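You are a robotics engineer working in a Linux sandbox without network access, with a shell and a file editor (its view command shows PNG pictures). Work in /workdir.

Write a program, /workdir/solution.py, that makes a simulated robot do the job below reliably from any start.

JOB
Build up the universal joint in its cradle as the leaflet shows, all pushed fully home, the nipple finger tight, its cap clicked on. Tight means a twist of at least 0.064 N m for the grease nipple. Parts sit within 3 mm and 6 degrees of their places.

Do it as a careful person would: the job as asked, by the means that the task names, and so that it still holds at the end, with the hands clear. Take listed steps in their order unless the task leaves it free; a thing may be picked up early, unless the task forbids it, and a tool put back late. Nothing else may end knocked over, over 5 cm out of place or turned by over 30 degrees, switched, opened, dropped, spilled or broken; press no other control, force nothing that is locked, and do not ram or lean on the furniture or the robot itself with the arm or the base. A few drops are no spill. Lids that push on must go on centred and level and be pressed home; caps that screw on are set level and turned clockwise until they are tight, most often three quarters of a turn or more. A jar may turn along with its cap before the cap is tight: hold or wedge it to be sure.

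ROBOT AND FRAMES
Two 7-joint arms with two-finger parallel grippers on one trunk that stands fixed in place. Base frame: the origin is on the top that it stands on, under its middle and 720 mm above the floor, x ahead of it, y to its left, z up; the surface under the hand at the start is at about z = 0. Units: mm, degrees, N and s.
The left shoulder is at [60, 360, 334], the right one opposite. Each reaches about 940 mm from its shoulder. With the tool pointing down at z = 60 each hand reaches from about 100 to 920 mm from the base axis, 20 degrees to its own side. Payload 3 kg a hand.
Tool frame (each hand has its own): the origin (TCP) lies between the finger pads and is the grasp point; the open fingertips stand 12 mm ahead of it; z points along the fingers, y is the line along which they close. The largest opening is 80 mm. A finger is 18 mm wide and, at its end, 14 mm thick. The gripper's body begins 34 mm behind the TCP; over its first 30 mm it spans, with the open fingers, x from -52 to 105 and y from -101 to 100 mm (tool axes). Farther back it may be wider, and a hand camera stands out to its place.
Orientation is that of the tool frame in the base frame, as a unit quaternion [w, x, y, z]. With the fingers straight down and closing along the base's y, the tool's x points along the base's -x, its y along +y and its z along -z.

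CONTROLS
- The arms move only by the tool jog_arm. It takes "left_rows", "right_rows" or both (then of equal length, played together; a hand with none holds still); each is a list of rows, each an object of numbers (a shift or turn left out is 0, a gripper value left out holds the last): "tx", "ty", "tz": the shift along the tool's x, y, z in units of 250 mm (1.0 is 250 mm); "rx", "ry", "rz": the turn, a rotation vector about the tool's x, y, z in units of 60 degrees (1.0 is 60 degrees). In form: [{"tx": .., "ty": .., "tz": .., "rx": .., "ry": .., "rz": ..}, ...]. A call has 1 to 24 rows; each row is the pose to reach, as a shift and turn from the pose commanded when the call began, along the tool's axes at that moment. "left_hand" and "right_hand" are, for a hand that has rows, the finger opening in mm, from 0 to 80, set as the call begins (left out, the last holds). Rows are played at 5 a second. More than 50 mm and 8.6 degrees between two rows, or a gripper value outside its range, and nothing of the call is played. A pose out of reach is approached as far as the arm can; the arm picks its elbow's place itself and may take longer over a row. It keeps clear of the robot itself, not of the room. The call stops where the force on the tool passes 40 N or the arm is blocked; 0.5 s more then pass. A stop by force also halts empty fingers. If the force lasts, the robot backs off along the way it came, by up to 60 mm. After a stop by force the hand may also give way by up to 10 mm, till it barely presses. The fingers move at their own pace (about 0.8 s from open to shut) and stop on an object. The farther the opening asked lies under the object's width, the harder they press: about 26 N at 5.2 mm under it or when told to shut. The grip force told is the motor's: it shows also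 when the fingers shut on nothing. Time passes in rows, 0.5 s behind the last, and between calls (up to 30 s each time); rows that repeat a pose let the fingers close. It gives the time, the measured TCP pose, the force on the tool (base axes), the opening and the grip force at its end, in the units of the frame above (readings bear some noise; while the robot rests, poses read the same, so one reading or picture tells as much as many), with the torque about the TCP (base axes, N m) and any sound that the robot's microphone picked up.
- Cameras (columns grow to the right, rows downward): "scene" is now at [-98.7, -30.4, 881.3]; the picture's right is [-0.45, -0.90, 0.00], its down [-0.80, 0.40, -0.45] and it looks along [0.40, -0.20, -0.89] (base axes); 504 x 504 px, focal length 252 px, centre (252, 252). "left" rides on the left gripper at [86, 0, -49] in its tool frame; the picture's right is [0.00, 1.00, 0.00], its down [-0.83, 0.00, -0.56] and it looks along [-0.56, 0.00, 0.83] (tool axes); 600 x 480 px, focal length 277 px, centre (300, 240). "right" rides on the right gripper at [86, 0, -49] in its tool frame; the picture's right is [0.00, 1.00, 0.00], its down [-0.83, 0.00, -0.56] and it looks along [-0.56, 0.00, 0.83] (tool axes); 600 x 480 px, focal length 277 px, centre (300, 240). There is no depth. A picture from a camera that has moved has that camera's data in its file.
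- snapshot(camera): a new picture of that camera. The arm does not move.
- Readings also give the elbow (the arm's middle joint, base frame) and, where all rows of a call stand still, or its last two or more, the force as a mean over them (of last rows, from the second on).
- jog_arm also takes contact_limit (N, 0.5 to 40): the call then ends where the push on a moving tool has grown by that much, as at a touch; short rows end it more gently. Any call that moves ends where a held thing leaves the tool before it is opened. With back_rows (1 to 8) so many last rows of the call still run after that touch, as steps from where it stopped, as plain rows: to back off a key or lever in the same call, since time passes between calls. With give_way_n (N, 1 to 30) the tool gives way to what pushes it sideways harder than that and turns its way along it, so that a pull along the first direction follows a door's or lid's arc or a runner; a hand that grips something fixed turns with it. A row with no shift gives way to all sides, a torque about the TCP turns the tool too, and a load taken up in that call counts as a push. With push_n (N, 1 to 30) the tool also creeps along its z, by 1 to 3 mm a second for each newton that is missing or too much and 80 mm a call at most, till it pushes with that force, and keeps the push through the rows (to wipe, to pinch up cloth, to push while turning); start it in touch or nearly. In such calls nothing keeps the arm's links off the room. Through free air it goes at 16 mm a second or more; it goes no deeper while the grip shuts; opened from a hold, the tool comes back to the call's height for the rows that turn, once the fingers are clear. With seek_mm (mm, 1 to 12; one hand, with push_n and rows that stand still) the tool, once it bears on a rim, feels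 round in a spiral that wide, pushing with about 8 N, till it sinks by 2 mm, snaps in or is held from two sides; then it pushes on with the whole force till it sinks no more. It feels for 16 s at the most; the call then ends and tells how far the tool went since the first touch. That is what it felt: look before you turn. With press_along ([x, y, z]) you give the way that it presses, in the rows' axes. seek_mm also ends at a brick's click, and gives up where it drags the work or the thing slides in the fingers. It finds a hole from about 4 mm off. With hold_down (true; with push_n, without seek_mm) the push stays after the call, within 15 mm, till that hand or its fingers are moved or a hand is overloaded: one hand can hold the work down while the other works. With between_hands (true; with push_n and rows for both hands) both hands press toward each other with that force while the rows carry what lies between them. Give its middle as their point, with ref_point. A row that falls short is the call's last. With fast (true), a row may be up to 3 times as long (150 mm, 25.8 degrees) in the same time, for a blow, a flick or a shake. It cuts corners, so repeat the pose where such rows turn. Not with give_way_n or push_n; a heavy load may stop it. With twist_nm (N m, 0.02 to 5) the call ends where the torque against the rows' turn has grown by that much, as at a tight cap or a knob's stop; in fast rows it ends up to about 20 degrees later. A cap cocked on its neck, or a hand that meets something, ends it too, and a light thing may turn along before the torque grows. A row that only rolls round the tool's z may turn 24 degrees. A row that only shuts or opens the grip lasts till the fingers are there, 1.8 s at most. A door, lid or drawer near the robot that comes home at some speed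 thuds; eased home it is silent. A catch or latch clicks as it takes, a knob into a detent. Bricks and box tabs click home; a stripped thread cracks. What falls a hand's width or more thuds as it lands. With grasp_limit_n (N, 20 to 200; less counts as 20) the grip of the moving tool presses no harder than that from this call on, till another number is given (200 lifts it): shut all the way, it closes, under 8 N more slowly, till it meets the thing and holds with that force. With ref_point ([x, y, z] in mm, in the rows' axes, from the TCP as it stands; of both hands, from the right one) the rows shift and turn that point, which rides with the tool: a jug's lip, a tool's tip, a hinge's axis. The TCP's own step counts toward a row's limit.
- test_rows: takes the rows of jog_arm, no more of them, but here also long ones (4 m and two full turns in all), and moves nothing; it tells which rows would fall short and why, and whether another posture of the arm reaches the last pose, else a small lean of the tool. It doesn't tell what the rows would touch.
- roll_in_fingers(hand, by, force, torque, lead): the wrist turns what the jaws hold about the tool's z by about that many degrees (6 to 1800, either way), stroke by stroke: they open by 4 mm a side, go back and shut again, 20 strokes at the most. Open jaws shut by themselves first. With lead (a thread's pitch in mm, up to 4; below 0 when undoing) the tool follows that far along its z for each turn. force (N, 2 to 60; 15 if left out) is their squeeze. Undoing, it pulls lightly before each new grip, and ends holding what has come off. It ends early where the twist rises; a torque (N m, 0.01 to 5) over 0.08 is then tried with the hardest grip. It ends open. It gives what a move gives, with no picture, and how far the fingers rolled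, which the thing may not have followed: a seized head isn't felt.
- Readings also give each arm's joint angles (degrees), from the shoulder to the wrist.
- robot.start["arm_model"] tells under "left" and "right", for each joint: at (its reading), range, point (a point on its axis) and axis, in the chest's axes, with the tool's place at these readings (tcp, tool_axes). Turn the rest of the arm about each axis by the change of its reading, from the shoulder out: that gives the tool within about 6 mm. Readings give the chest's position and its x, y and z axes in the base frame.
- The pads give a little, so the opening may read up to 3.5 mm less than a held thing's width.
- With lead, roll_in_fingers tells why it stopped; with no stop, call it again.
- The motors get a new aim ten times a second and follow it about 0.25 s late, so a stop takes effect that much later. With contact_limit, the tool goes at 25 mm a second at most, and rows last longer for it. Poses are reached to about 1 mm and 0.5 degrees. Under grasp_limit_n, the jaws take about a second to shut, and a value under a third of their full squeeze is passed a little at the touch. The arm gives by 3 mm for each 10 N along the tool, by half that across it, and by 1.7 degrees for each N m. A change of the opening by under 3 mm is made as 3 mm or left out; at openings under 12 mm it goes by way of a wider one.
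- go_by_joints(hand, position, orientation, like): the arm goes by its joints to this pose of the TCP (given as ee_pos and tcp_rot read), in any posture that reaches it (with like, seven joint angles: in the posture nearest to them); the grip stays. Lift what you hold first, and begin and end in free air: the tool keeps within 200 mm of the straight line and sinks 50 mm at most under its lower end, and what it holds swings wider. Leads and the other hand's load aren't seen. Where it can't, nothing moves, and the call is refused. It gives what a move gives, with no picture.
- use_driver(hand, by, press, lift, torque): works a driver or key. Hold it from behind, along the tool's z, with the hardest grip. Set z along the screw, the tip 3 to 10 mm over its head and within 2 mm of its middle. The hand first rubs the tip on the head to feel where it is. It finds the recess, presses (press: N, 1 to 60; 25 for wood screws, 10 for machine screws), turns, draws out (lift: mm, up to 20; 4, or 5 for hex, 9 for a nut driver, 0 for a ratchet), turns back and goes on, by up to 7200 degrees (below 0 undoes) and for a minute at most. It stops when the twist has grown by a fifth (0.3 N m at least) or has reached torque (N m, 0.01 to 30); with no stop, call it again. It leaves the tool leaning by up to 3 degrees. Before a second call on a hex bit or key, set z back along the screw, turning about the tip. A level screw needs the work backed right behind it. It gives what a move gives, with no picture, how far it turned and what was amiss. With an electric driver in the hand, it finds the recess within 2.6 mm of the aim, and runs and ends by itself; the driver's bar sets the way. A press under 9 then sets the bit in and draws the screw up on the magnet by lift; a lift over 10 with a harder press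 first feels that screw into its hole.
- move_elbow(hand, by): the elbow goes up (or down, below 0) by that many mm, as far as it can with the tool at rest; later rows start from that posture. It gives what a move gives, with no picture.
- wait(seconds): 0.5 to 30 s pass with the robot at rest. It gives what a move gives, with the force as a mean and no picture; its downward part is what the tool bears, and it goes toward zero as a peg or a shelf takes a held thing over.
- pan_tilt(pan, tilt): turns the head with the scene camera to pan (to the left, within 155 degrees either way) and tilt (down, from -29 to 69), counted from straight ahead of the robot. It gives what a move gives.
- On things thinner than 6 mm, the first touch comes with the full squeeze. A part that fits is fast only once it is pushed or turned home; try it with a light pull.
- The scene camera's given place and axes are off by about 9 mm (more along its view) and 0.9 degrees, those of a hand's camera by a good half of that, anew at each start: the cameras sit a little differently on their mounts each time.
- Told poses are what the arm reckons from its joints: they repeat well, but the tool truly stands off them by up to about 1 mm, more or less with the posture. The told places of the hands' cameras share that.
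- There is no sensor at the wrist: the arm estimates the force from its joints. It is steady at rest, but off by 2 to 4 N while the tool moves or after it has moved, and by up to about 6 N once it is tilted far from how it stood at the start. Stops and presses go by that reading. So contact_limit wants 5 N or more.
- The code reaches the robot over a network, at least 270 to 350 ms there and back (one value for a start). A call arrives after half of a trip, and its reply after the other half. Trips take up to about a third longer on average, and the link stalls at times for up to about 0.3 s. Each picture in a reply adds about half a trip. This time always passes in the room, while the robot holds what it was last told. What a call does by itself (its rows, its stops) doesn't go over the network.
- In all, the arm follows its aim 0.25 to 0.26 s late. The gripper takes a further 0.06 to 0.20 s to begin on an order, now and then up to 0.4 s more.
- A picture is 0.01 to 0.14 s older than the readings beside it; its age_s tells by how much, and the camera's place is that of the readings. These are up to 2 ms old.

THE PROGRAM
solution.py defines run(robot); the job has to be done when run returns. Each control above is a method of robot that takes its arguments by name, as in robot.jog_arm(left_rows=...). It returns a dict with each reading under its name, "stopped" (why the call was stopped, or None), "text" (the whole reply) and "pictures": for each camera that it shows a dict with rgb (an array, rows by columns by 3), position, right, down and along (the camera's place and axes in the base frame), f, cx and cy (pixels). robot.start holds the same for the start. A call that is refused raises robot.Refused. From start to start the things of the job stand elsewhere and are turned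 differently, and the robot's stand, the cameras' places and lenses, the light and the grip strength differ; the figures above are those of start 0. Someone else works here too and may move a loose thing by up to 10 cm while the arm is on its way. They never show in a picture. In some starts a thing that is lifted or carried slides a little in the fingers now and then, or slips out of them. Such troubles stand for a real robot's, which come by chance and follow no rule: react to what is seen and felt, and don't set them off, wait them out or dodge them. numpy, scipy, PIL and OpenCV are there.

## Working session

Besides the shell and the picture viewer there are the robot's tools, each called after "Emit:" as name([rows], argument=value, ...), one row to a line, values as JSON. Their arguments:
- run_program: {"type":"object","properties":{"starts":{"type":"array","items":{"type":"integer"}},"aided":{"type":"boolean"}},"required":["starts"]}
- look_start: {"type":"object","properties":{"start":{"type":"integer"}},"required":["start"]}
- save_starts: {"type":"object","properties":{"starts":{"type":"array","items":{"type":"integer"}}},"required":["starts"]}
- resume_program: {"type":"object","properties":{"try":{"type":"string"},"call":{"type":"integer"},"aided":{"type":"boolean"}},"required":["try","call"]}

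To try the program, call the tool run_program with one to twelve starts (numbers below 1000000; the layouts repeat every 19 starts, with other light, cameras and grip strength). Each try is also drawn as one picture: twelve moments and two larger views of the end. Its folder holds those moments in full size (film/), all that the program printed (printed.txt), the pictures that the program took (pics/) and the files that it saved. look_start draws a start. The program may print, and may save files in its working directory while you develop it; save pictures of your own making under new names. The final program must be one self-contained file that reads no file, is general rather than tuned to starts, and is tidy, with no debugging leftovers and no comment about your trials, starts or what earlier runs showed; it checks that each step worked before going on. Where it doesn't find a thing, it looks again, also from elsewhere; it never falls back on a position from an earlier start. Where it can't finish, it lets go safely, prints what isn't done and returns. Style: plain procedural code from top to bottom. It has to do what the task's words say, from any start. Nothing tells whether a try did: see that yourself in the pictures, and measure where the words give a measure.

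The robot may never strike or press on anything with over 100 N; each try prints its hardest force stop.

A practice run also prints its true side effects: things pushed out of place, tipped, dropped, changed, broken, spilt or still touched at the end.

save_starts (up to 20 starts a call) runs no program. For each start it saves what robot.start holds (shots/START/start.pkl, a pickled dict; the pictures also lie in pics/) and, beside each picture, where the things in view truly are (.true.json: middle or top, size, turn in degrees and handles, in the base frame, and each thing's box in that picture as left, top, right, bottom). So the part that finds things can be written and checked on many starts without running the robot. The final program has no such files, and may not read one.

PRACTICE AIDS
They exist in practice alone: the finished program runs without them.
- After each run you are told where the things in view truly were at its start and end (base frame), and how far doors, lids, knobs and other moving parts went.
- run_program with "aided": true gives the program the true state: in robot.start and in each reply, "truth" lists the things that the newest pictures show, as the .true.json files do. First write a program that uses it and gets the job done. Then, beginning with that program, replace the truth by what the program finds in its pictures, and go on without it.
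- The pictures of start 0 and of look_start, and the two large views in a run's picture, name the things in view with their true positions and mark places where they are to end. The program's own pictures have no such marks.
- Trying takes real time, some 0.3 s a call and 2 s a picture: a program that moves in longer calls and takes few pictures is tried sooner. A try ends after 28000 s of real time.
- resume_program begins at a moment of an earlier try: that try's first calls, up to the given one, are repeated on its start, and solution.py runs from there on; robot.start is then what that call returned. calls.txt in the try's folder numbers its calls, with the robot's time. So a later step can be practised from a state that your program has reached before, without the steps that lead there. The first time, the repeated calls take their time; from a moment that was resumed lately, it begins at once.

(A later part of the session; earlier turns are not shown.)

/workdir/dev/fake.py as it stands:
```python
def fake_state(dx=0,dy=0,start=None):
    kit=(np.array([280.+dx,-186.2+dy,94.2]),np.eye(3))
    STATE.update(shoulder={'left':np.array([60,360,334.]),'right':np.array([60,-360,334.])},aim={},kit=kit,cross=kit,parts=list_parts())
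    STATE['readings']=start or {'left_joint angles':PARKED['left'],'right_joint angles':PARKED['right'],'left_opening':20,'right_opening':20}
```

```bash
cd /workdir; for s in 19 20 25 30; do echo == $s; grep -n "TEST\|LOST" runs/035_start$s/log.txt | cut -c1-200; done; cat dev/lg.sh; cat dev/show.py
```

```text
== 19
45:TEST drop dust ring mid [ 85. 127.  44.] -> [([99.0, 115.0, -72.0], -124.0, 19)]
133:TEST dust ring [-1. -0. -0.] cross 176 calls 108
155:TEST drop dust ring seat [  0. -72.  -0.] -> [([-1.0, -71.0, -62.0], 179.0, 90)]
498:TEST dust ring [-0. -1. -0.] False 708 calls 462
526:TEST drop seal lift [ 42. 229.  13.] -> [([36.0, 229.0, -59.0], -97.0, 106)]
675:TEST seal [-1. -0. -0.] cross 312 calls 614
696:TEST drop seal seat [  1. -71.  -0.] -> [([4.0, -70.0, -62.0], -180.0, 90)]
926:TEST seal [-0. -1. -0.] cross 536 calls 866
948:TEST drop cup pre [-89.  -1.  39.] -> []
== 20
45:TEST drop dust ring mid [-19.  88.  34.] -> [([-21.0, 87.0, -61.0], -24.0, 90)]
95:TEST dust ring [0. 1. 0.] cross 111 calls 76
110:TEST drop dust ring mid [43. 69. 51.] -> [([43.0, 68.0, -61.0], -123.0, 90)]
225:TEST dust ring [-0. -1. -0.] cross 258 calls 194
244:TEST drop seal lift [-75. 227.  14.] -> [([-75.0, 226.0, -61.0], -91.0, 92)]
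421:TEST seal [0. 1. 0.] cross 436 calls 393
435:TEST drop seal mid [69. 47. 43.] -> [([68.0, 47.0, -62.0], -144.0, 90)]
486:TEST seal [-0. -1. -0.] cross 108 calls 444
513:TEST drop cup mid [ -43. -261.  101.] -> []
== 25
44:TEST drop dust ring lift [-73. 148.  13.] -> [([-96.0, 149.0, -71.0], -95.0, 162)]
106:TEST dust ring [0. 1. 0.] cross 140 calls 89
129:TEST drop dust ring seat [ -0. -72.  -0.] -> [([5.0, -54.0, -73.0], 149.0, 168)]
238:TEST dust ring [-0. -1. -0.] False 258 calls 208
266:TEST drop seal seat [ 0. 73. -1.] -> [([-6.0, 94.0, -76.0], -51.0, 180)]
547:TEST seal [0. 1. 0.] cross 704 calls 516
562:TEST drop seal pre [ -0. -72.  38.] -> [([-3.0, -96.0, -77.0], 167.0, 0)]
736:TEST seal [-0. -1. -0.] False 396 calls 693
763:TEST drop cup pre [  9. 100.  33.] -> [([7.0, 102.0, -61.0], 0.0, 90)]
1226:LOST cup [0. 1. 0.] 3015.6
1231:TEST cup [0. 1. 0.] None 1481 calls 1202
1232:TEST cup [-0. -1. -0.] False 0 calls 1202
1233:TEST nipple [0. 0. 1.] False 0 calls 1202
== 30
46:TEST drop dust ring mid [45. 44. 56.] -> [([44.0, 44.0, -62.0], -90.0, 90)]
135:TEST dust ring [1. 0. 0.] cross 194 calls 114
150:TEST drop dust ring lift [ 42. 150.  14.] -> [([41.0, 149.0, -62.0], -90.0, 90)]
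207:TEST dust ring [-0. -1. -0.] cross 114 calls 172
228:TEST drop seal pre [70. -2. 39.] -> []
353:TEST seal [1. 0. 0.] cross 279 calls 302
369:TEST drop seal mid [-41.  44.  49.] -> []
481:TEST seal [-0. -1. -0.] False 229 calls 405
512:TEST drop cup seat [83. -1. -0.] -> [([83.0, -1.0, -61.0], -91.0, 90)]
560:TEST cup [1. 0. 0.] cross 118 calls 464
575:TEST drop cup mid [  17. -205.   42.] -> []
735:TEST cup [-0. -1. -0.] cross 399 calls 614
751:TEST drop nipple mid [  6. -10.  73.] -> []
797:TEST nipple [0. 0. 1.] cross 184 calls 663
820:TEST drop cap lift [ -13. -115.  -10.] -> []
973:TEST cap [0. 0. 1.] cross 259 calls 809
#!/bin/bash
# lg.sh RUNDIR from to
f=/workdir/runs/$1/log.txt; [ -f $f ] || f=/workdir/runs/$1/printed.txt
sed -n "$2,$3p" $f | grep -v '^   goq . [0-9.]* .*[0-9]  $' | sed -e 's/J \[[^]]*\]//' -e 's/stopped in row/ROW/' -e 's/(left hand)//; s/(right hand)//; s/the force on the tool changed.*/FORCE/; s/  */ /g; s/, / /g' | cut -c1-${4:-190}
# show.py run cols size n1 n2 ... [full] [gam=] : views of a run with what was fitted
import sys,pickle,numpy as np,cv2,glob
a=sys.argv[1].split(':'); run=glob.glob('/workdir/runs/%03d_start%s'%(int(a[0]),a[1] if len(a)>1 else '*'))[0]; cols=int(sys.argv[2]); size=int(sys.argv[3])
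marks={}
try:
    with open(run+'/marks.pkl','rb') as f:
        while True:
            n,u=pickle.load(f); marks.setdefault(n,[]).append(u)
except (EOFError,FileNotFoundError): pass
full=False; gam=.75; ims=[]; bare=False; last=False
for a in sys.argv[4:]:
    if a=='full': full=True; continue
    if a=='zoom': full=False; continue
    if a=='bare': bare=True; continue
    if a=='last': last=True; continue
    if a.startswith('gam='): gam=float(a[4:]); continue
    for n in (range(int(a.split('-')[0]),int(a.split('-')[1])+1) if '-' in a else [int(a)]):
        v,_=pickle.load(open(f'{run}/v{n:03d}.pkl','rb')); im=(255*(v['image'][:,:,::-1]/255.)**gam).astype(np.uint8)
        U=marks.get(n,[]); box=np.array([0,0,im.shape[1],im.shape[0]],float)
        if U and not full:
            A=np.vstack(U[-1:] if last else U); c=(A.min(0)+A.max(0))/2; r=max((A.max(0)-A.min(0)).max()/2*1.15,30); box=np.r_[c-r,c+r]
        sc=size/(box[2]-box[0]); M=np.array([[sc,0,-box[0]*sc],[0,sc,-box[1]*sc]])
        im=cv2.warpAffine(im,M,(size,round((box[3]-box[1])*sc)),flags=cv2.INTER_CUBIC if sc>.8 else cv2.INTER_AREA)
        for u,col in zip([] if bare else U,((0,255,0),(255,0,255),(255,255,0),(0,128,255))*3):
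            for x,y in (u-box[:2])*sc: cv2.circle(im,(int(x*8),int(y*8)),6,col,-1,cv2.LINE_AA,3)
        cv2.putText(im,str(n),(3,14),0,.5,(0,255,255),1); ims.append(im)
H=max(i.shape[0] for i in ims);W=max(i.shape[1] for i in ims); M=np.zeros(((len(ims)+cols-1)//cols*H,cols*W,3),np.uint8)
for k,i in enumerate(ims): M[k//cols*H:k//cols*H+i.shape[0],k%cols*W:k%cols*W+i.shape[1]]=i
cv2.imwrite('/workdir/m1.png',M)
```

```bash
cd /workdir; dev/lg.sh 035_start19 155 498 170 | grep -v "^ jog" | cut -c1-170 | head -150
```

```text
TEST drop dust ring seat [ 0. -72. -0.] -> [([-1.0 -71.0 -62.0] 179.0 90)]
 taken to 71.8 
STEP dust ring [-0. -1. -0.] [-0. -1. -0.] None 243.9 calls 126
 begin left merit 0.96 at [ 252. -120.1 297.3] z [ 0.28 -0.48 -0.83] x [ 0.41 -0.72 0.56]
 kit [ 281.25 -185.02 94.58] [-0.02 0.03 -0.11] [0.79]
 begin left merit 0.94 at [ 255.6 -126.4 187.2] z [ 0.28 -0.48 -0.83] x [ 0.41 -0.72 0.56]
 cross v31 [ 281.27 -185.4 95.7 ] [-0. 0.02 -0.16] 0.76
 seated v31 dust ring [-0. -1. -0.] 64.04 tilt 0.1 support 0.25 contrast -0.02
 begin left merit 0.68 at [ 218.2 -238.2 136.8] z [-0. -0.17 -0.98] x [-0. -0.98 0.17]
 examined [ 281. -258. 26.] [32 33 34] None [('dust ring' [280.0 -257.0 33.0] 179.0 90)]
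 loose dust ring [ 281.5 -256.2 33.6] [0.02 1. 0. ] [0.43 0.56 0.76] [0.84 0.7 0.87]
 begin left merit 0.94 at [ 252.5 -192.3 209.2] z [ 0.28 -0.48 -0.83] x [ 0.41 -0.72 0.56]
 spotted v35 [(0.37 [277.0 -249.0 34.0]) (0.33 [281.0 -257.0 32.0]) (0.24 [283.0 -253.0 32.0]) (0.02 [289.0 -257.0 34.0])]
 begin left merit 0.93 at [ 272.9 -120.2 209.1] z [ 0.28 -0.48 -0.83] x [ 0.41 -0.72 0.56]
 spotted v36 [(0.13 [285.0 -257.0 32.0]) (-0.19 [383.0 -336.0 18.0]) (-0.2 [319.0 -257.0 34.0]) (-0.21 [319.0 -257.0 34.0])]
 begin left merit 0.95 at [259.5 -72.7 209.1] z [ 0.28 0.48 -0.83] x [0.41 0.72 0.56]
 spotted v37 [(0.23 [345.0 -202.0 32.0]) (0.16 [345.0 -202.0 32.0]) (-0.05 [377.0 -314.0 34.0]) (-0.15 [290.0 -49.0 34.0])]
 begin right merit 0.98 at [ 368.1 -353.3 212.5] z [-0.56 0. -0.83] x [-0.83 0. 0.56]
 spotted v38 [(0.9 [279.0 -257.0 34.0]) (0.89 [279.0 -257.0 34.0]) (0.73 [283.0 -257.0 34.0]) (0.04 [163.0 -421.0 17.0])]
 begin right merit 0.97 at [ 330.6 -223.5 209.7] z [-0.48 -0.28 -0.83] x [-0.72 -0.41 0.56]
 examined [ 281. -185. 113.] [39 40 41] None [('dust ring' [247.0 -185.0 94.0] 90.0 90) ('lorry joint cross' [280.0 -185.0 94.0] -90.0 0)]
 loose dust ring [ 280.4 -184.9 108.2] [-0.02 -0.02 1. ] [0.72 0.59 0.6 ] [-0.02 -0. 0. ]
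 begin right merit 0.96 at [ 355.3 -217.2 129.4] z [-0.28 -0.48 -0.83] x [-0.41 -0.72 0.56]
 examined [ 345. -202. 32.] [42 43 44] None []
 loose dust ring [ 338.6 -187.5 45.1] [-0.87 0.02 0.49] [0.26 0.71 0.19] [ 0.01 -0.01 0. ]
 begin right merit 0.83 at [ 275.7 -383. 182.3] z [-0.79 0. -0.62] x [-0.62 0. 0.79]
 spotted v45 [(0.83 [7.0 -267.0 19.0]) (0.58 [-1.0 -263.0 17.0]) (0.44 [-11.0 -261.0 17.0]) (0.43 [79.0 -281.0 19.0])]
 begin right merit 0.98 at [ 183.1 -126. 212.6] z [-0.28 -0.48 -0.83] x [-0.41 -0.72 0.56]
 spotted v46 [(0.88 [283.0 -259.0 32.0]) (0.56 [-0.0 119.0 17.0]) (0.47 [-20.0 127.0 12.0]) (0.31 [-45.0 -287.0 19.0])]
 begin right merit 0.97 at [208.8 50.2 212.5] z [-0.48 -0.28 -0.83] x [-0.72 -0.41 0.56]
 spotted v47 [(0.48 [196.0 147.0 19.0]) (0.45 [0.0 275.0 17.0]) (0.38 [34.0 269.0 17.0]) (0.33 [44.0 267.0 17.0])]
 begin right merit 0.98 at [ 518.1 -383.6 212.5] z [-0.56 0. -0.83] x [-0.83 0. 0.56]
 spotted v48 [(1.17 [664.0 -80.0 17.0]) (0.44 [497.0 -326.0 17.0]) (0.42 [613.0 -390.0 17.0]) (0.39 [501.0 -294.0 19.0])]
 begin right merit 0.97 at [ 518.5 -183.6 212.4] z [-0.56 0. -0.83] x [-0.83 0. 0.56]
 spotted v49 [(0.64 [577.0 -384.0 17.0]) (0.53 [660.0 -128.0 17.0]) (0.48 [668.0 -26.0 17.0]) (0.43 [662.0 -100.0 17.0])]
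 begin right merit 0.94 at [518.9 16.4 212.3] z [-0.56 0. -0.83] x [-0.83 0. 0.56]
 spotted v50 [(0.85 [511.0 -288.0 17.0]) (0.83 [674.0 80.0 17.0]) (0.75 [499.0 -288.0 17.0]) (0.68 [495.0 -286.0 12.0])]
 begin right merit 0.91 at [ 685.1 -206.3 114.4] z [ 0. 0.56 -0.83] x [0. 0.83 0.56]
 goq r 437.8 [655.5 -124.4 137.5] e [-29.6 81.9 23.1 22.8] F [0.1 0.9 -0.7] op 79.9 0.0 9 {'stopped ': 'the force on the tool passed its limit at 40 N (the readings are f
 goq r 439.1 [667.3 -146.2 131.0] e [-17.8 60.1 16.6 16.1] F [0.9 -0.3 0.2] op 79.9 0.1 6 {'stopped ': 'the force on the tool passed its limit at 40 N (the readings are f
 examined [664. -80. 17.] [51 52 53] None []
 loose dust ring [652.8 -88.7 15.9] [-0.38 -0.89 0.26] [0.41 0.58 0.4 ] [0. 0. 0.]
 begin right merit 0.94 at [ 514.7 -401.1 114.4] z [-0.28 0.48 -0.83] x [-0.41 0.72 0.56]
 examined [ 511. -288. 17.] [54 55 56] None []
 loose dust ring [ 527.3 -302.8 15.4] [0.95 0.17 0.24] [0.38 0.32 0.39] [0.28 0.4 0.47]
 begin right merit 0.90 at [716. -36.9 114.4] z [ 0. 0.56 -0.83] x [0. 0.83 0.56]
 examined [674. 80. 17.] [57 58 59] None []
 loose dust ring [656.5 83. 29.6] [0.37 0.87 0.34] [0.31 0.24 0.17] [0. 0. 0.]
 begin left merit 0.64 at [-102.1 -192.5 87.9] z [ 0.79 -0. -0.62] x [ 0.62 -0. 0.79]
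 refused [ 13. -65. 39. 77. 2. 58. -59.] it found no way there; nothing moved
 refused [ 6. -62. 50. 69. 8. 75. -60.] it found no way there; nothing moved
 begin left merit 0.17 at [-102.1 -163.9 78.3] z [ 0.79 -0.26 -0.56] x [0.62 0.33 0.71]
 stroke refused [ 0. -64. 120. 119. 0. 44. -39.] left hand would fall short: row 4 (row 4: the arm would meet the robot's body; short by 59.0 mm and 0.0 degrees; no clear
 begin right merit 0.23 at [ -98.5 -171.1 87. ] z [ 0.79 -0.26 -0.56] x [0.62 0.33 0.71]
 stroke refused [ 53. -81. 107. 144. 46. 94. -96.] right hand would fall short: row 4 (row 4: the arm would meet the robot's body; short by 65.0 mm and 0.0 degrees; no cl
 begin right merit 0.12 at [-101.3 -217.8 87. ] z [ 0.81 0.17 -0.56] x [0.37 0.6 0.71]
 stroke refused [ 82. -85. 111. 155. 51. 86. -106.] right hand would fall short: row 4 (row 4: the arm would meet the robot's body; short by 92.0 mm and 0.0 degrees; no c
 begin right merit 0.15 at [-104. -186.3 84.5] z [ 0.81 -0.17 -0.56] x [ 0.37 -0.6 0.71]
 stroke refused [ 54. -64. 110. 148. 37. 81. -26.] right hand would fall short: row 4 (row 4: the arm would meet the robot's body; short by 41.0 mm and 0.0 degrees; no cl
 examined [ 7. -267. 19.] [] None 
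 begin right merit 0.96 at [ 524.3 -346.2 108.7] z [-0.56 0. -0.83] x [-0.83 0. 0.56]
 examined [ 495. -286. 12.] [60 61 62] None []
 loose dust ring [ 493. -298. 19.6] [-0.81 0.36 0.46] [0.34 0.39 0.23] [0.5 0.35 0.52]
 begin right merit 0.95 at [ 596.8 -439.2 114.4] z [-0.56 0. -0.83] x [-0.83 0. 0.56]
 examined [ 577. -384. 17.] [63 64 65] None [('cup washer' [597.0 -390.0 4.0] 0.0 0)]
 loose dust ring [ 579. -388.8 13. ] [-0.9 0.11 0.41] [0.4 0.56 0.49] [0.47 0.35 0.44]
STEP dust ring [-0. -1. -0.] [-0. -1. -0.] kit 610.9 calls 307
 plan None 69 0.08
 begin left merit 0.08 at [ 281.5 -255. 40.1] z [ 0.01 0.5 -0.87] x [0.02 0.87 0.5 ]
 resting v66 dust ring [ 271.45 -256.48 33.58] [-10.01 -0.26 0. ] [ 0.02 1. -0. ] support 0.03 contrast -0.02
STEP dust ring [-0. -1. -0.] [-0. -1. -0.] None 634.2 calls 316
 begin left merit 0.93 at [ 339.1 -228.1 299.3] z [-0.48 0.28 -0.83] x [-0.72 0.41 0.56]
 kit [ 280.21 -185. 94.64] [-0.02 0.03 -0.09] [0.81]
 begin left merit 0.75 at [ 230.3 -263.6 136.9] z [-0.17 0. -0.98] x [-0.98 0. 0.17]
 examined [ 280. -256. 26.] [68 69 70] None []
 loose dust ring [ 280.6 -256.2 33.6] [0. 1. 0.] [0.68 0.66 0.94] [0.82 0.86 0.95]
STEP dust ring [-0. -1. -0.] [-0. -1. -0.] kit 654.7 calls 328
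 plan None 74 -0.17
 begin left merit -0.17 at [ 280.6 -255. 40.1] z [ 0. 0.5 -0.87] x [0. 0.87 0.5 ]
 resting v71 dust ring [ 273.51 -257.02 33.64] [-7.14 -0.78 -0. ] [-0. 1. -0.] support 0.08 contrast -0.08
STEP dust ring [-0. -1. -0.] [-0. -1. -0.] None 667.6 calls 331
 begin left merit 0.94 at [ 352.1 -192.6 299.3] z [-0.56 0. -0.83] x [-0.83 0. 0.56]
 kit [ 280.45 -185.32 94.68] [-0.02 0.03 -0.13] [0.8]
 begin left merit 0.73 at [ 224.6 -273.8 136.9] z [-0.15 0.09 -0.98] x [-0.85 0.49 0.17]
 examined [ 281. -257. 26.] [73 74 75] None []
 loose dust ring [ 279.7 -256.7 33.7] [ 0.02 -1. 0. ] [0.66 0.7 0.69] [0.86 0.89 0.62]
STEP dust ring [-0. -1. -0.] [-0. -1. -0.] kit 689.4 calls 343
 plan None 65 -0.31
 begin left merit -0.31 at [ 278. -255.5 40. ] z [ 0.22 0.5 -0.84] x [-0.14 0.86 0.48]
 refused [ 49. 78. 65. 56. -74. 109. 14.] it found no way there; nothing moved
 refused [ 49. 78. 65. 56. -74. 109. 14.] it found no way there; nothing moved
 refused [ 49. 78. 65. 56. -74. 109. 14.] it found no way there; nothing moved
 begin left merit -0.36 at [ 278. -255.5 40. ] z [ 0.22 0.5 -0.84] x [-0.14 0.86 0.48]
 refused [-13. 36. -62. 10. -93. 122. 4.] it found no way there; nothing moved
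 refused [-131. -78. -115. 56. -74. 109. 14.] it found no way there; nothing moved
 begin left merit -0.63 at [ 278.4 -261.7 38.7] z [ 0.22 0.5 -0.84] x [-0.14 0.86 0.48]
 refused [-122. -70. -139. 53. -53. 100. 8.] it found no way there; nothing moved
 refused [-122. -70. -139. 53. -53. 100. 8.] it found no way there; nothing moved
 refused [-122. -70. -139. 53. -53. 100. 8.] it found no way there; nothing moved
 begin left merit -0.51 at [ 279.6 -255.5 40.2] z [-0.01 0.5 -0.87] x [-0.02 0.87 0.5 ]
 refused [ 77. 64. -8. 50. -1. 94. -16.] it found no way there; nothing moved
 refused [ 77. 64. -8. 50. -1. 94. -16.] it found no way there; nothing moved
 begin left merit -0.79 at [ 279.6 -255.5 40.2] z [-0.01 0.5 -0.87] x [-0.02 0.87 0.5 ]
 resting v76 dust ring [ 274.3 -257.53 33.68] [-5.36 -0.81 0. ] [ 0.02 -1. 0. ] support 0.15 contrast -0.08
STEP dust ring [-0. -1. -0.] [-0. -1. -0.] None 771.5 calls 391
 begin left merit 0.94 at [ 346.7 -156.1 299.4] z [-0.48 -0.28 -0.83] x [-0.72 -0.41 0.56]
 kit [ 280.86 -185.91 94.72] [-0.02 0.03 -0.14] [0.81]
 begin left merit 0.70 at [ 281.7 -225.3 107.4] z [-0.58 -0.31 -0.75] x [-0.21 -0.84 0.51]
 examined [ 280. -257. 26.] [78 79 80] None []
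 loose dust ring [ 280.3 -256.2 33.7] [0.02 1. 0. ] [0.59 0.66 0.77] [0.93 0.88 0.94]
STEP dust ring [-0. -1. -0.] [-0. -1. -0.] kit 792.3 calls 404
 plan None 62 -1.09
 begin left merit -1.09 at [ 280.3 -254.9 40.2] z [ 0.01 0.5 -0.87] x [0.02 0.87 0.5 ]
 resting v81 dust ring [ 273.46 -256.94 33.72] [-6.87 -0.75 -0. ] [0.02 1. 0. ] support 0.06 contrast -0.01
STEP dust ring [-0. -1. -0.] [-0. -1. -0.] None 809.0 calls 409
 begin right merit 0.97 at [ 313.3 -125.3 302.8] z [-0.28 -0.48 -0.83] x [-0.41 -0.72 0.56]
 kit [ 279.75 -185.14 94.79] [-0.02 0.04 -0.22] [0.81]
 begin right merit 0.81 at [ 284.9 -295.5 99.9] z [-0.68 0.39 -0.62] x [-0.53 0.31 0.79]
 examined [ 279. -255. 26.] [83 84 85] None []
 loose dust ring [ 279.8 -256.3 33.8] [-0.02 -1. 0. ] [0.58 0.73 0.79] [0.85 0.85 0.8 ]
STEP dust ring [-0. -1. -0.] [-0. -1. -0.] kit 840.4 calls 427
 plan None 59 -1.3
 begin left merit -1.31 at [ 278.1 -255. 40.1] z [ 0.23 0.5 -0.84] x [-0.11 0.87 0.48]
 refused [ 51. 72. 54. 58. -64. 103. 11.] it found no way there; nothing moved
 refused [ 51. 72. 54. 58. -64. 103. 11.] it found no way there; nothing moved
 refused [ 51. 72. 54. 58. -64. 103. 11.] it found no way there; nothing moved
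 begin left merit -1.37 at [ 279.8 -255.1 40.3] z [ 0.01 0.5 -0.87] x [0.02 0.87 0.5 ]
 resting v86 dust ring [ 273.08 -257.96 33.79] [-6.68 -1.65 -0. ] [-0.02 -1. -0. ] support 0.04 contrast -0.03
STEP dust ring [-0. -1. -0.] [-0. -1. -0.] None 865.2 calls 438
 begin left merit 0.93 at [ 222.6 -142.4 299.5] z [ 0.48 -0.28 -0.83] x [ 0.72 -0.41 0.56]
 kit [ 281.41 -184.83 94.79] [-0.02 0.04 -0.1 ] [0.81]
 begin right merit 0.71 at [ 302.8 -270.6 91.7] z [-0.81 0.17 -0.56] x [-0.37 0.6 0.71]
 examined [ 282. -256. 26.] [88 89 90] None []
 loose dust ring [ 279.4 -256.9 33.8] [0. 1. 0.] [0.75 0.68 0.77] [0.87 0.86 0.92]
STEP dust ring [-0. -1. -0.] [-0. -1. -0.] kit 897.0 calls 455
 plan None 67 -0.93
 begin right merit -0.93 at [ 281.9 -254.7 43.4] z [-0.22 0.5 -0.84] x [0.13 0.87 0.48]
 resting v91 dust ring [ 279.38 -255.84 33.76] [ 0.01 1.01 -0.02] [ 0.02 1. -0.01] support 0.82 contrast 0.89
TEST dust ring [-0. -1. -0.] False 708 calls 462
```

```bash
cd /workdir; python3 dev/show.py 35:19 3 420 full 32 33 34 66 71 91
```

```text
(no output)
```

View /workdir/m1.png

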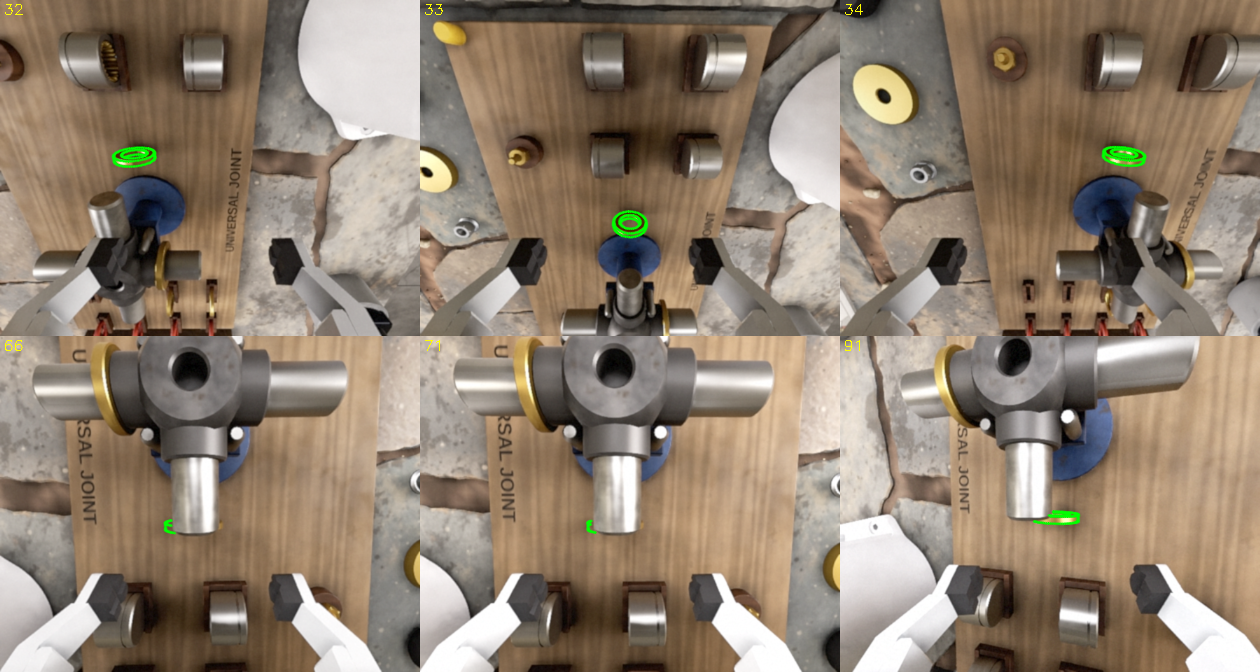

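```bash
cd /workdir; python3 dev/show.py 35:19 3 420 full bare 48 49 50 51 52 53; ls runs/035_start19 | grep -v "^v" ; cat runs/035_start19/printed.txt | tail -20 | cut -c1-400
```

```text
calls.txt
film
film.png
log.txt
marks.pkl
pics
printed.txt
solution.py
  File "solution.py", line 1984, in random_drops
    ok = install(robot, part)
  File "solution.py", line 1822, in install
    pick_up(robot, part)
    ~~~~~~~^^^^^^^^^^^^^
  File "solution.py", line 1584, in pick_up
    axis, options = plan_carry(part)
                    ~~~~~~~~~~^^^^^^
  File "solution.py", line 1529, in plan_carry
    options = rescue_options(part)
  File "solution.py", line 1504, in rescue_options
    gaps = grasp_gaps(grasps + [shifted(grasp, Z * 12) for grasp in grasps], fingers, things) if grasps else [[]]
           ~~~~~~~~~~^^^^^^^^^^^^^^^^^^^^^^^^^^^^^^^^^^^^^^^^^^^^^^^^^^^^^^^^^^^^^^^^^^^^^^^^
  File "solution.py", line 353, in grasp_gaps
    body_gap, finger_gap = np.minimum(cylinder_gap(body, things), ground_gap(body, 15)), cylinder_gap(fingers, things)
                                      ~~~~~~~~~~~~^^^^^^^^^^^^^^
  File "solution.py", line 179, in cylinder_gap
    centre, axis, half, radius = (np.array(column, float) for column in zip(*cylinders))
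    ^^^^^^^^^^^^^^^^^^^^^^^^^^
ValueError: not enough values to unpack (expected 4, got 0)
```

View /workdir/m1.png

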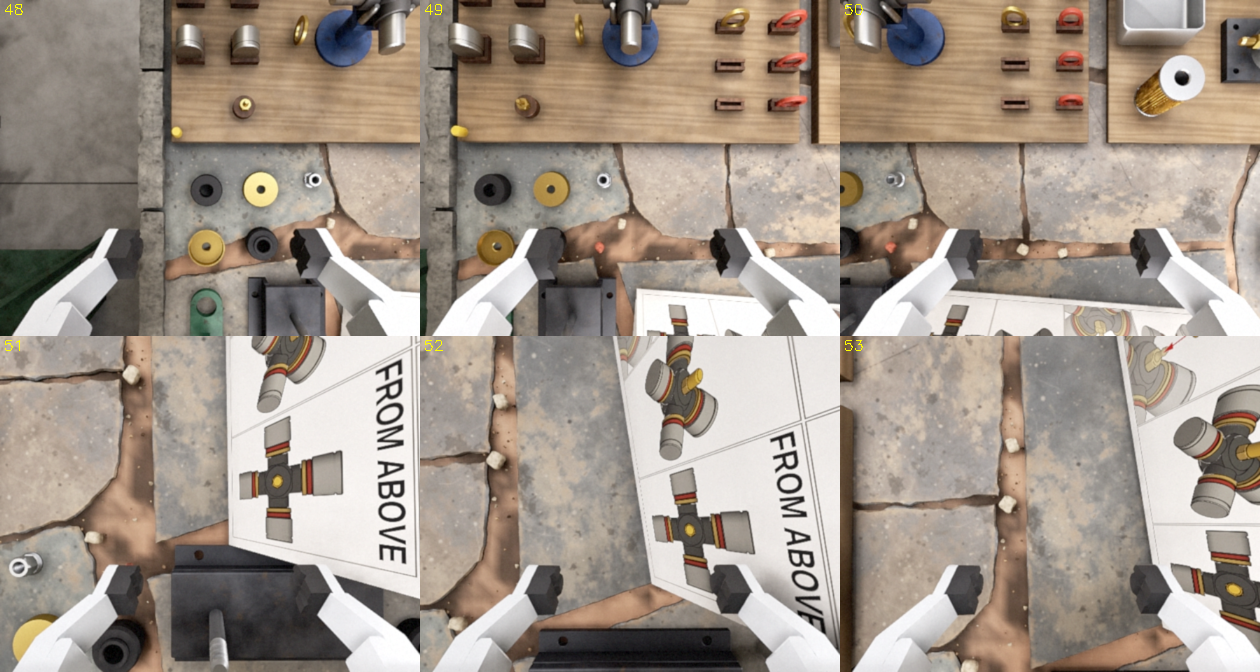

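```bash
cd /workdir; for d in runs/0{1,2,3}*; do f=$d/log.txt; [ -f $f ] || f=$d/printed.txt; if grep -q "TEST" $f; then continue; fi; n=$(grep -c "has slipped" $f); e=$(grep "^END\|built up\|Not finished" $f | tr '\n' ' ' | cut -c1-90); echo "$d $n $(grep 'has slipped' $f | sed 's/The //; s/ has slipped.*//' | tr '\n' ',') | $e"; done 2>/dev/null | awk '{print}' | tail -75
```

```text
runs/010_start0 0  | 
runs/011_start0 0  | 
runs/012_start0 0  | 
runs/013_start0 0  | 
runs/014_start0 0  | 
runs/015_start0 0  | 
runs/017_start3 0  | Not finished: a dust ring could not be fitted, and the steps after it are left undone. 
runs/018_start3 0  | Not finished: a dust ring could not be fitted, and the steps after it are left undone. END
runs/018_start4 0  | Not finished: a dust ring could not be fitted, and the steps after it are left undone. END
runs/019_start3 0  | 
runs/020_start3   | 
runs/021_start3 0  | 
runs/022_start10 0  | The universal joint is built up. END 438.5 calls 191 
runs/022_start2 1 dust ring, | Not finished: a dust ring could not be fitted, and the steps after it are left undone. END
runs/022_start3 0  | The universal joint is built up. END 392.3 calls 167 
runs/022_start4 0  | Not finished: a seal could not be fitted, and the steps after it are left undone. END 254.
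runs/023_start10 0  | 
runs/024_start10 0  | 
runs/025_start19 0  | The universal joint is built up. END 864.2 calls 385 
runs/025_start21 0  | The universal joint is built up. END 980.9 calls 455 
runs/025_start22 0  | The universal joint is built up. END 844.2 calls 363 
runs/025_start23 0  | The universal joint is built up. END 1064.4 calls 490 
runs/025_start26 1 cap, | The universal joint is built up. END 836.3 calls 361 
runs/025_start28 0  | The universal joint is built up. END 849.7 calls 391 
runs/025_start29 3 dust ring,dust ring,seal, | Not finished: a cup could not be fitted, and the steps after it are left undone. END 621.2
runs/025_start30 0  | The universal joint is built up. END 1014.1 calls 472 
runs/025_start32 0  | The universal joint is built up. END 812.4 calls 359 
runs/025_start33 1 dust ring, | The universal joint is built up. END 853.5 calls 382 
runs/025_start34 0  | The universal joint is built up. END 826.4 calls 391 
runs/025_start35 2 dust ring,dust ring, | The universal joint is built up. END 797.3 calls 355 
runs/028_start19 0  | 
runs/034_start1048 4 seal,seal,seal,seal, | Not finished: a cap could not be fitted, and the steps after it are left undone. 
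runs/034_start1053 1 dust ring, | Not finished: a dust ring could not be fitted, and the steps after it are left undone. 
```

```bash
cd /workdir; dev/lg.sh 035_start25 763 860 170 | grep -v "^ jog\|refused" | cut -c1-170 | head -60; dev/lg.sh 035_start19 948 1100 170 | grep -v "^ jog\|refused\|begin" | cut -c1-170 | head -40
```

```text
TEST drop cup pre [ 9. 100. 33.] -> [([7.0 102.0 -61.0] 0.0 90)]
STEP cup [0. 1. 0.] [0. 1. 0.] None 1582.7 calls 711
 begin right merit 0.98 at [ 392.2 -208.5 311.2] z [-0.48 -0.28 -0.83] x [-0.72 -0.41 0.56]
 kit [ 329.32 -237.79 94.7 ] [-0.1 0.14 -0.31] [0.79]
 begin right merit 0.96 at [441.6 -95.1 133.1] z [-0.28 -0.48 -0.83] x [-0.41 -0.72 0.56]
 examined [ 338. -137. 26.] [170 171 172] None [('needle cup' [337.0 -134.0 34.0] 0.0 90)]
 mouth [0.06 0.1 0.14]
 loose cup [ 331.5 -135.6 31. ] [0.15 0.35 0.92] [0.42 0.5 0.41] [1 1 1]
 begin right merit 0.98 at [ 399.3 -108.8 222.8] z [-0.48 -0.28 -0.83] x [-0.72 -0.41 0.56]
 spotted v173 [(0.53 [382.0 -414.0 35.0]) (0.53 [330.0 -460.0 35.0]) (0.52 [272.0 -460.0 35.0]) (0.51 [338.0 -130.0 35.0])]
 begin right merit 0.98 at [ 410.3 -209.5 223. ] z [-0.48 -0.28 -0.83] x [-0.72 -0.41 0.56]
 spotted v174 [(0.6 [485.0 49.0 20.0]) (0.51 [392.0 -86.0 35.0]) (0.49 [338.0 -122.0 35.0]) (0.49 [385.0 -356.0 35.0])]
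 begin right merit 0.97 at [411.2 -39.5 222.7] z [-0.48 -0.28 -0.83] x [-0.72 -0.41 0.56]
 spotted v175 [(0.54 [385.0 -344.0 35.0]) (0.52 [263.0 -311.0 35.0]) (0.51 [381.0 -392.0 35.0]) (0.49 [424.0 -16.0 29.0])]
 begin right merit 0.97 at [ 409.4 -379.5 223.3] z [-0.48 -0.28 -0.83] x [-0.72 -0.41 0.56]
 spotted v176 [(0.72 [452.0 -131.0 35.0]) (0.6 [366.0 -106.0 35.0]) (0.56 [429.0 -394.0 29.0]) (0.55 [427.0 -392.0 29.0])]
 begin right merit 0.96 at [ 551.3 -157.9 142.1] z [-0.48 -0.28 -0.83] x [-0.72 -0.41 0.56]
 examined [ 452. -131. 35.] [177 178 179] None []
 mouth [0.03 0.02 0.03]
 loose cup [ 444.1 -144.6 50.8] [ 0.9 -0.08 -0.43] [0.59 0.55 0.26] [1 1 1]
 begin right merit 0.96 at [ 541.5 -173.5 158.1] z [-0.48 -0.28 -0.83] x [-0.72 -0.41 0.56]
 examined [ 444. -145. 51.] [180 181 182] None []
 mouth [-0.05 -0.02 -0.05]
 loose cup [ 444.4 -151.5 50. ] [-0.97 0.06 0.22] [0.57 0.53 0.25] [1 1 1]
 begin right merit 0.92 at [595. -17.7 127.1] z [-0.48 0.28 -0.83] x [-0.72 0.41 0.56]
 examined [485. 49. 20.] [183 184 185] None []
 mouth [0.02 0.04 0.05]
 loose cup [469.6 71.1 14.4] [-0.97 0.08 0.21] [0.48 0.59 0.33] [1 1 1]
 begin right merit 0.92 at [558.7 -11.3 121.7] z [-0.28 0.48 -0.83] x [-0.41 0.72 0.56]
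 examined [470. 71. 14.] [186 187 188] None []
 mouth [ 0.05 -0. 0.1 ]
 loose cup [470.2 72.3 13.6] [-0.98 -0.02 0.21] [0.66 0.6 0.33] [1 1 1]
 begin right merit 0.94 at [ 482.2 -158.5 142.1] z [-0.48 0.28 -0.83] x [-0.72 0.41 0.56]
 examined [ 366. -106. 35.] [189 190 191] None [('dust ring' [372.0 -91.0 33.0] -90.0 90)]
 mouth [ 0.04 0.02 -0.02]
 loose cup [371.5 -91.4 33.5] [-0.95 0. 0.3 ] [0.7 0.3 0.51] [1 1 1]
 begin right merit 0.96 at [492.1 -85.6 140.9] z [-0.48 -0.28 -0.83] x [-0.72 -0.41 0.56]
 examined [371. -91. 33.] [192 193 194] None [('dust ring' [372.0 -91.0 33.0] -90.0 90)]
 mouth [ 0.05 0.02 -0.05]
 loose cup [374.8 -92.3 43.3] [-0.94 0. 0.33] [0.7 0.26 0.4 ] [1 1 1]
 begin right merit 0.97 at [ 418.2 -465.6 136.6] z [-0.48 0.28 -0.83] x [-0.72 0.41 0.56]
 examined [ 429. -394. 29.] [195 196 197] None []
 mouth [ 0.01 -0.02 -0.08]
 loose cup [ 433.7 -393. 26. ] [-0.05 0.14 -0.99] [0.38 0.38 0.35] [1 1 1]
 begin right merit 0.94 at [494.3 -45.1 142.1] z [-0.56 0. -0.83] x [-0.83 0. 0.56]
 examined [366. -28. 35.] [198 199 200] None []
 mouth [ 0.06 -0.03 0.09]
 loose cup [371.8 -11.3 28.9] [-0.98 0.03 0.19] [0.53 0.56 0.41] [1 1 1]
 begin right merit 0.93 at [489.3 -57.9 136.3] z [-0.48 0.28 -0.83] x [-0.72 0.41 0.56]
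TEST drop cup pre [-89. -1. 39.] -> []
STEP cup [-1. -0. -0.] [-1. -0. -0.] None 1816.3 calls 879
 kit [ 280.49 -183.8 95.03] [-0.03 0.05 -0.18] [0.75]
 examined [ 192. -184. 26.] [184 185 186] None [('needle cup' [193.0 -184.0 34.0] 91.0 90)]
 mouth [-0.02 0.04 0.17]
 loose cup [ 191.3 -179.9 36. ] [-0.2 -0.33 0.92] [0.45 0.31 0.42] [1 1 1]
 spotted v187 [(0.54 [142.0 -379.0 20.0]) (0.54 [132.0 -405.0 20.0]) (0.52 [317.0 32.0 35.0]) (0.5 [144.0 -373.0 20.0])]
 spotted v188 [(0.58 [462.0 -388.0 20.0]) (0.55 [468.0 -354.0 20.0]) (0.47 [301.0 -166.0 30.0]) (0.46 [305.0 -40.0 30.0])]
 spotted v189 [(0.59 [301.0 -28.0 30.0]) (0.56 [218.0 -322.0 35.0]) (0.49 [168.0 -217.0 20.0]) (0.46 [321.0 40.0 35.0])]
 spotted v190 [(0.7 [297.0 -22.0 35.0]) (0.68 [375.0 -106.0 35.0]) (0.62 [331.0 -20.0 35.0]) (0.53 [403.0 -108.0 35.0])]
 examined [297. -22. 35.] [191 192 193] None [('dust ring' [263.0 -37.0 33.0] -90.0 90) ('dust ring' [301.0 -27.0 23.0] -83.0 160)]
 mouth [0.09 0.05 0.05]
 loose cup [302.3 -27.5 25.5] [-0.23 0.14 0.96] [0.45 0.43 0.57] [1 1 1]
 examined [ 375. -106. 35.] [194 195 196] None []
 mouth [-0. -0.05 0.03]
 loose cup [390.7 -97.5 48.4] [-0.96 0.07 0.26] [0.4 0.72 0.21] [1 1 1]
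 examined [391. -98. 48.] [197 198 199] None []
 mouth [ 0.02 -0.02 -0. ]
 loose cup [ 392.3 -109.6 50.8] [-0.95 0.05 0.31] [0.49 0.74 0.25] [1 1 1]
 examined [331. -20. 35.] [200 201 202] None [('dust ring' [301.0 -27.0 23.0] -83.0 160)]
 mouth [ 0. 0.03 -0.05]
 loose cup [313. -30.1 35.4] [-0.9 -0.09 0.42] [0.42 0.46 0.41] [1 1 1]
 examined [313. -30. 35.] [203 204 205] None [('dust ring' [301.0 -27.0 23.0] -83.0 160)]
 mouth [-0.03 -0.09 0.01]
 loose cup [302.7 -27.9 24. ] [ 0.11 -0.11 -0.99] [0.39 0.4 0.54] [1 1 1]
 examined [ 462. -388. 20.] [206 207 208] None []
 mouth [-0.11 0.04 0.05]
 loose cup [ 459. -384. 33.9] [-0.9 0.01 0.44] [0.25 0.45 0.52] [1 1 1]
 examined [ 218. -322. 35.] [209 210 211] None []
 mouth [ 0.04 -0.04 0.1 ]
 loose cup [ 210.9 -334.2 23.1] [-0.21 -0.18 0.96] [0.35 0.49 0.4 ] [1 1 1]
 examined [ 468. -354. 20.] [212 213 214] None []
 mouth [0.04 0. 0.04]
 loose cup [ 452.9 -336.2 20.9] [ 0.9 0. -0.44] [0.29 0.31 0.53] [1 1 1]
 spotted v215 [(0.58 [355.0 -618.0 20.0]) (0.57 [-33.0 -11.0 20.0]) (0.5 [-13.0 -35.0 20.0]) (0.49 [-14.0 -441.0 20.0])]
 spotted v216 [(0.61 [179.0 -47.0 35.0]) (0.61 [179.0 -47.0 35.0]) (0.59 [179.0 -105.0 35.0]) (0.58 [179.0 -105.0 35.0])]
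 spotted v217 [(0.71 [180.0 301.0 20.0]) (0.65 [394.0 164.0 20.0]) (0.63 [402.0 138.0 20.0]) (0.61 [180.0 279.0 20.0])]
 spotted v218 [(0.61 [649.0 -143.0 20.0]) (0.6 [724.0 -191.0 20.0]) (0.59 [637.0 -623.0 20.0]) (0.58 [613.0 -593.0 20.0])]
 spotted v219 [(0.6 [724.0 -215.0 20.0]) (0.59 [219.0 80.0 20.0]) (0.54 [421.0 124.0 20.0]) (0.54 [649.0 99.0 20.0])]
 spotted v220 [(0.64 [506.0 -289.0 20.0]) (0.62 [706.0 -289.0 20.0]) (0.56 [640.0 -227.0 20.0]) (0.55 [616.0 -197.0 20.0])]
```

```bash
cd /workdir; python3 dev/show.py 35:25 3 330 170 171 172; cp m1.png a.png; python3 dev/show.py 35:19 3 330 184 185 186; python3 -c "
import cv2,numpy as np
cv2.imwrite('m1.png',np.vstack([cv2.imread('a.png'),cv2.imread('m1.png')]))"
```

```text
(no output)
```

View /workdir/m1.png

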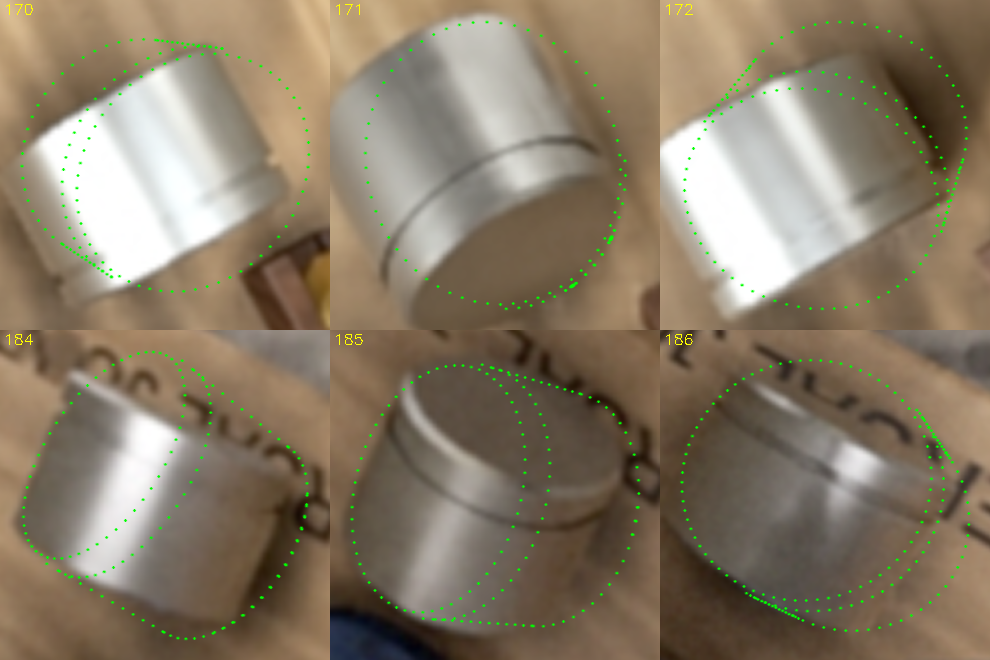

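```bash
cd /workdir; cat dev/t_ex.py; cat dev/dv.py; ls dev; cat dev/ed.py
```

```text
# lists all close looks of the runs, with the truth
import glob,re,pickle
out=[]
for f in sorted(glob.glob('/workdir/runs/0[2-9][0-9]_start*/log.txt')):
    kind=None
    for l in open(f,errors='ignore'):
        m=re.match(r'STEP (dust ring|seal|cup|nipple|cap)',l)
        if m: kind=m.group(1)
        m=re.match(r'\s+examined \[(.*?)\] \[(.*?)\] (\S+) (.*)',l)
        if m and m.group(2):
            try: truth=eval(m.group(4))
            except Exception: truth=[]
            out.append((f[:-8],kind,[float(x) for x in m.group(1).split()],[int(x) for x in m.group(2).split(',')],m.group(3),truth))
pickle.dump(out,open('/workdir/dev/ex.pkl','wb'))
import collections
print(len(out),collections.Counter((k,r,any(k.split()[-1] in t[0] for t in tr)) for _,k,_,_,r,tr in out))
import sys,pickle,glob,time,os
for f in sorted(glob.glob('/workdir/src/[0-8]*.py'))+['/workdir/src/dev_helpers.py','/workdir/dev/fake.py']: exec(compile(open(f).read(),f,'exec'))
np.set_printoptions(precision=2,suppress=True,linewidth=200)
def old_view(f,h):
    p,r,t=pickle.load(open(f,'rb')); STATE['readings']=r; v=view_of(h,p); v['name']=f; return v
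def start_offsets(s):
    st=pickle.load(open(f'/workdir/shots/{s}/start.pkl','rb')); STATE['readings']=st
    STATE['told offset']={h:compose(told_camera(st['pictures'][h]),inverse(NOMINAL_MOUNT))[0]-reading(h,'ee_pos') for h in HANDS}
    STATE['mount']={h:NOMINAL_MOUNT for h in HANDS};STATE['mount']['scene']=(np.zeros(3),np.eye(3)); return st
def load(f,state=True):
    v,st=pickle.load(open(f,'rb')); v['image']=v['image'].astype(np.float32); v['name']=f
    if state: STATE.clear(); STATE.update(st)
    return v
def draw(v,*sets,sc=3,box=None,size=None,gam=.7,text=None):
    im=(255*(np.clip(v['image'],0,255)[:,:,::-1]/255.)**gam).astype(np.uint8)
    U=[project(v,P) for P in sets if len(P)]
    if box is None and size and U:
        c=(U[0].min(0)+U[0].max(0))/2; r=max((U[0].max(0)-U[0].min(0)).max()/2*1.25,25); box=[c[0]-r,c[1]-r,c[0]+r,c[1]+r]
    if box is None: box=[0,0,600,480]
    if size: sc=size/(box[2]-box[0])
    M=np.array([[sc,0,-box[0]*sc],[0,sc,-box[1]*sc]]); im=cv2.warpAffine(im,M,(round((box[2]-box[0])*sc),round((box[3]-box[1])*sc)),flags=cv2.INTER_CUBIC)
    for u,c in zip(U,((0,255,0),(255,0,255),(255,255,0))):
        for x,y in (u-box[:2])*sc: cv2.circle(im,(int(x*8),int(y*8)),7,c,-1,cv2.LINE_AA,3)
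    cv2.putText(im,text or os.path.basename(v.get('name',''))[:-4],(3,12),0,.45,(0,255,255),1)
    return im
def sheet(ims,cols,name='/workdir/m1.png'):
    H=max(i.shape[0] for i in ims);W=max(i.shape[1] for i in ims); M=np.zeros(((len(ims)+cols-1)//cols*H,cols*W,3),np.uint8)
    for k,i in enumerate(ims): M[k//cols*H:k//cols*H+i.shape[0],k%cols*W:k%cols*W+i.shape[1]]=i
    cv2.imwrite(name,M)
ba.py
build.sh
cal_left0.pkl
dv.py
e1.py
ed.py
edge.py
embed.py
ex.pkl
exp.sh
fake.py
geo2.py
geo_cross.py
geo_fing.py
ik.py
kin.py
layouts.py
lg.sh
lib0.py
lib1.py
mock.py
mock_all.sh
mont.py
mount0.pkl
show.py
sl.sh
src_v1
src_v2
src_v3
t.py
t_c2.py
t_c3.py
t_cal.py
t_cap.py
t_cap2.py
t_cap3.py
t_cap4.py
t_col.py
t_col2.py
t_cover.py
t_cups.py
t_ex.py
t_fing.py
t_held.py
t_kit.py
t_lens.py
t_map.py
t_models.py
t_models2.py
t_models3.py
t_models4.py
t_mouth.py
t_probe.py
t_share.py
t_slot.py
t_spot.py
t_spot2.py
t_spot3.py
t_wb.py
x.py
x_drop.py
x_probe.py
x_probe2.py
x_rand.py
x_run_rand.py
x_short.py
x_tol.py
def rep(f,*pairs):
    p='/workdir/src/'+f+('' if f.endswith('.py') else '.py'); s=open(p).read()
    for a,b in zip(pairs[::2],pairs[1::2]):
        assert s.count(a)==1,(f,s.count(a),a)
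        s=s.replace(a,b)
    open(p,'w').write(s)
def cut(f,start,end,new):
    p='/workdir/src/'+f+('' if f.endswith('.py') else '.py'); s=open(p).read()
    assert s.count(start)==1,(f,s.count(start),start)
    i=s.index(start); j=s.index(end,i+1) if end else len(s)
    open(p,'w').write(s[:i]+new+s[j:])
```

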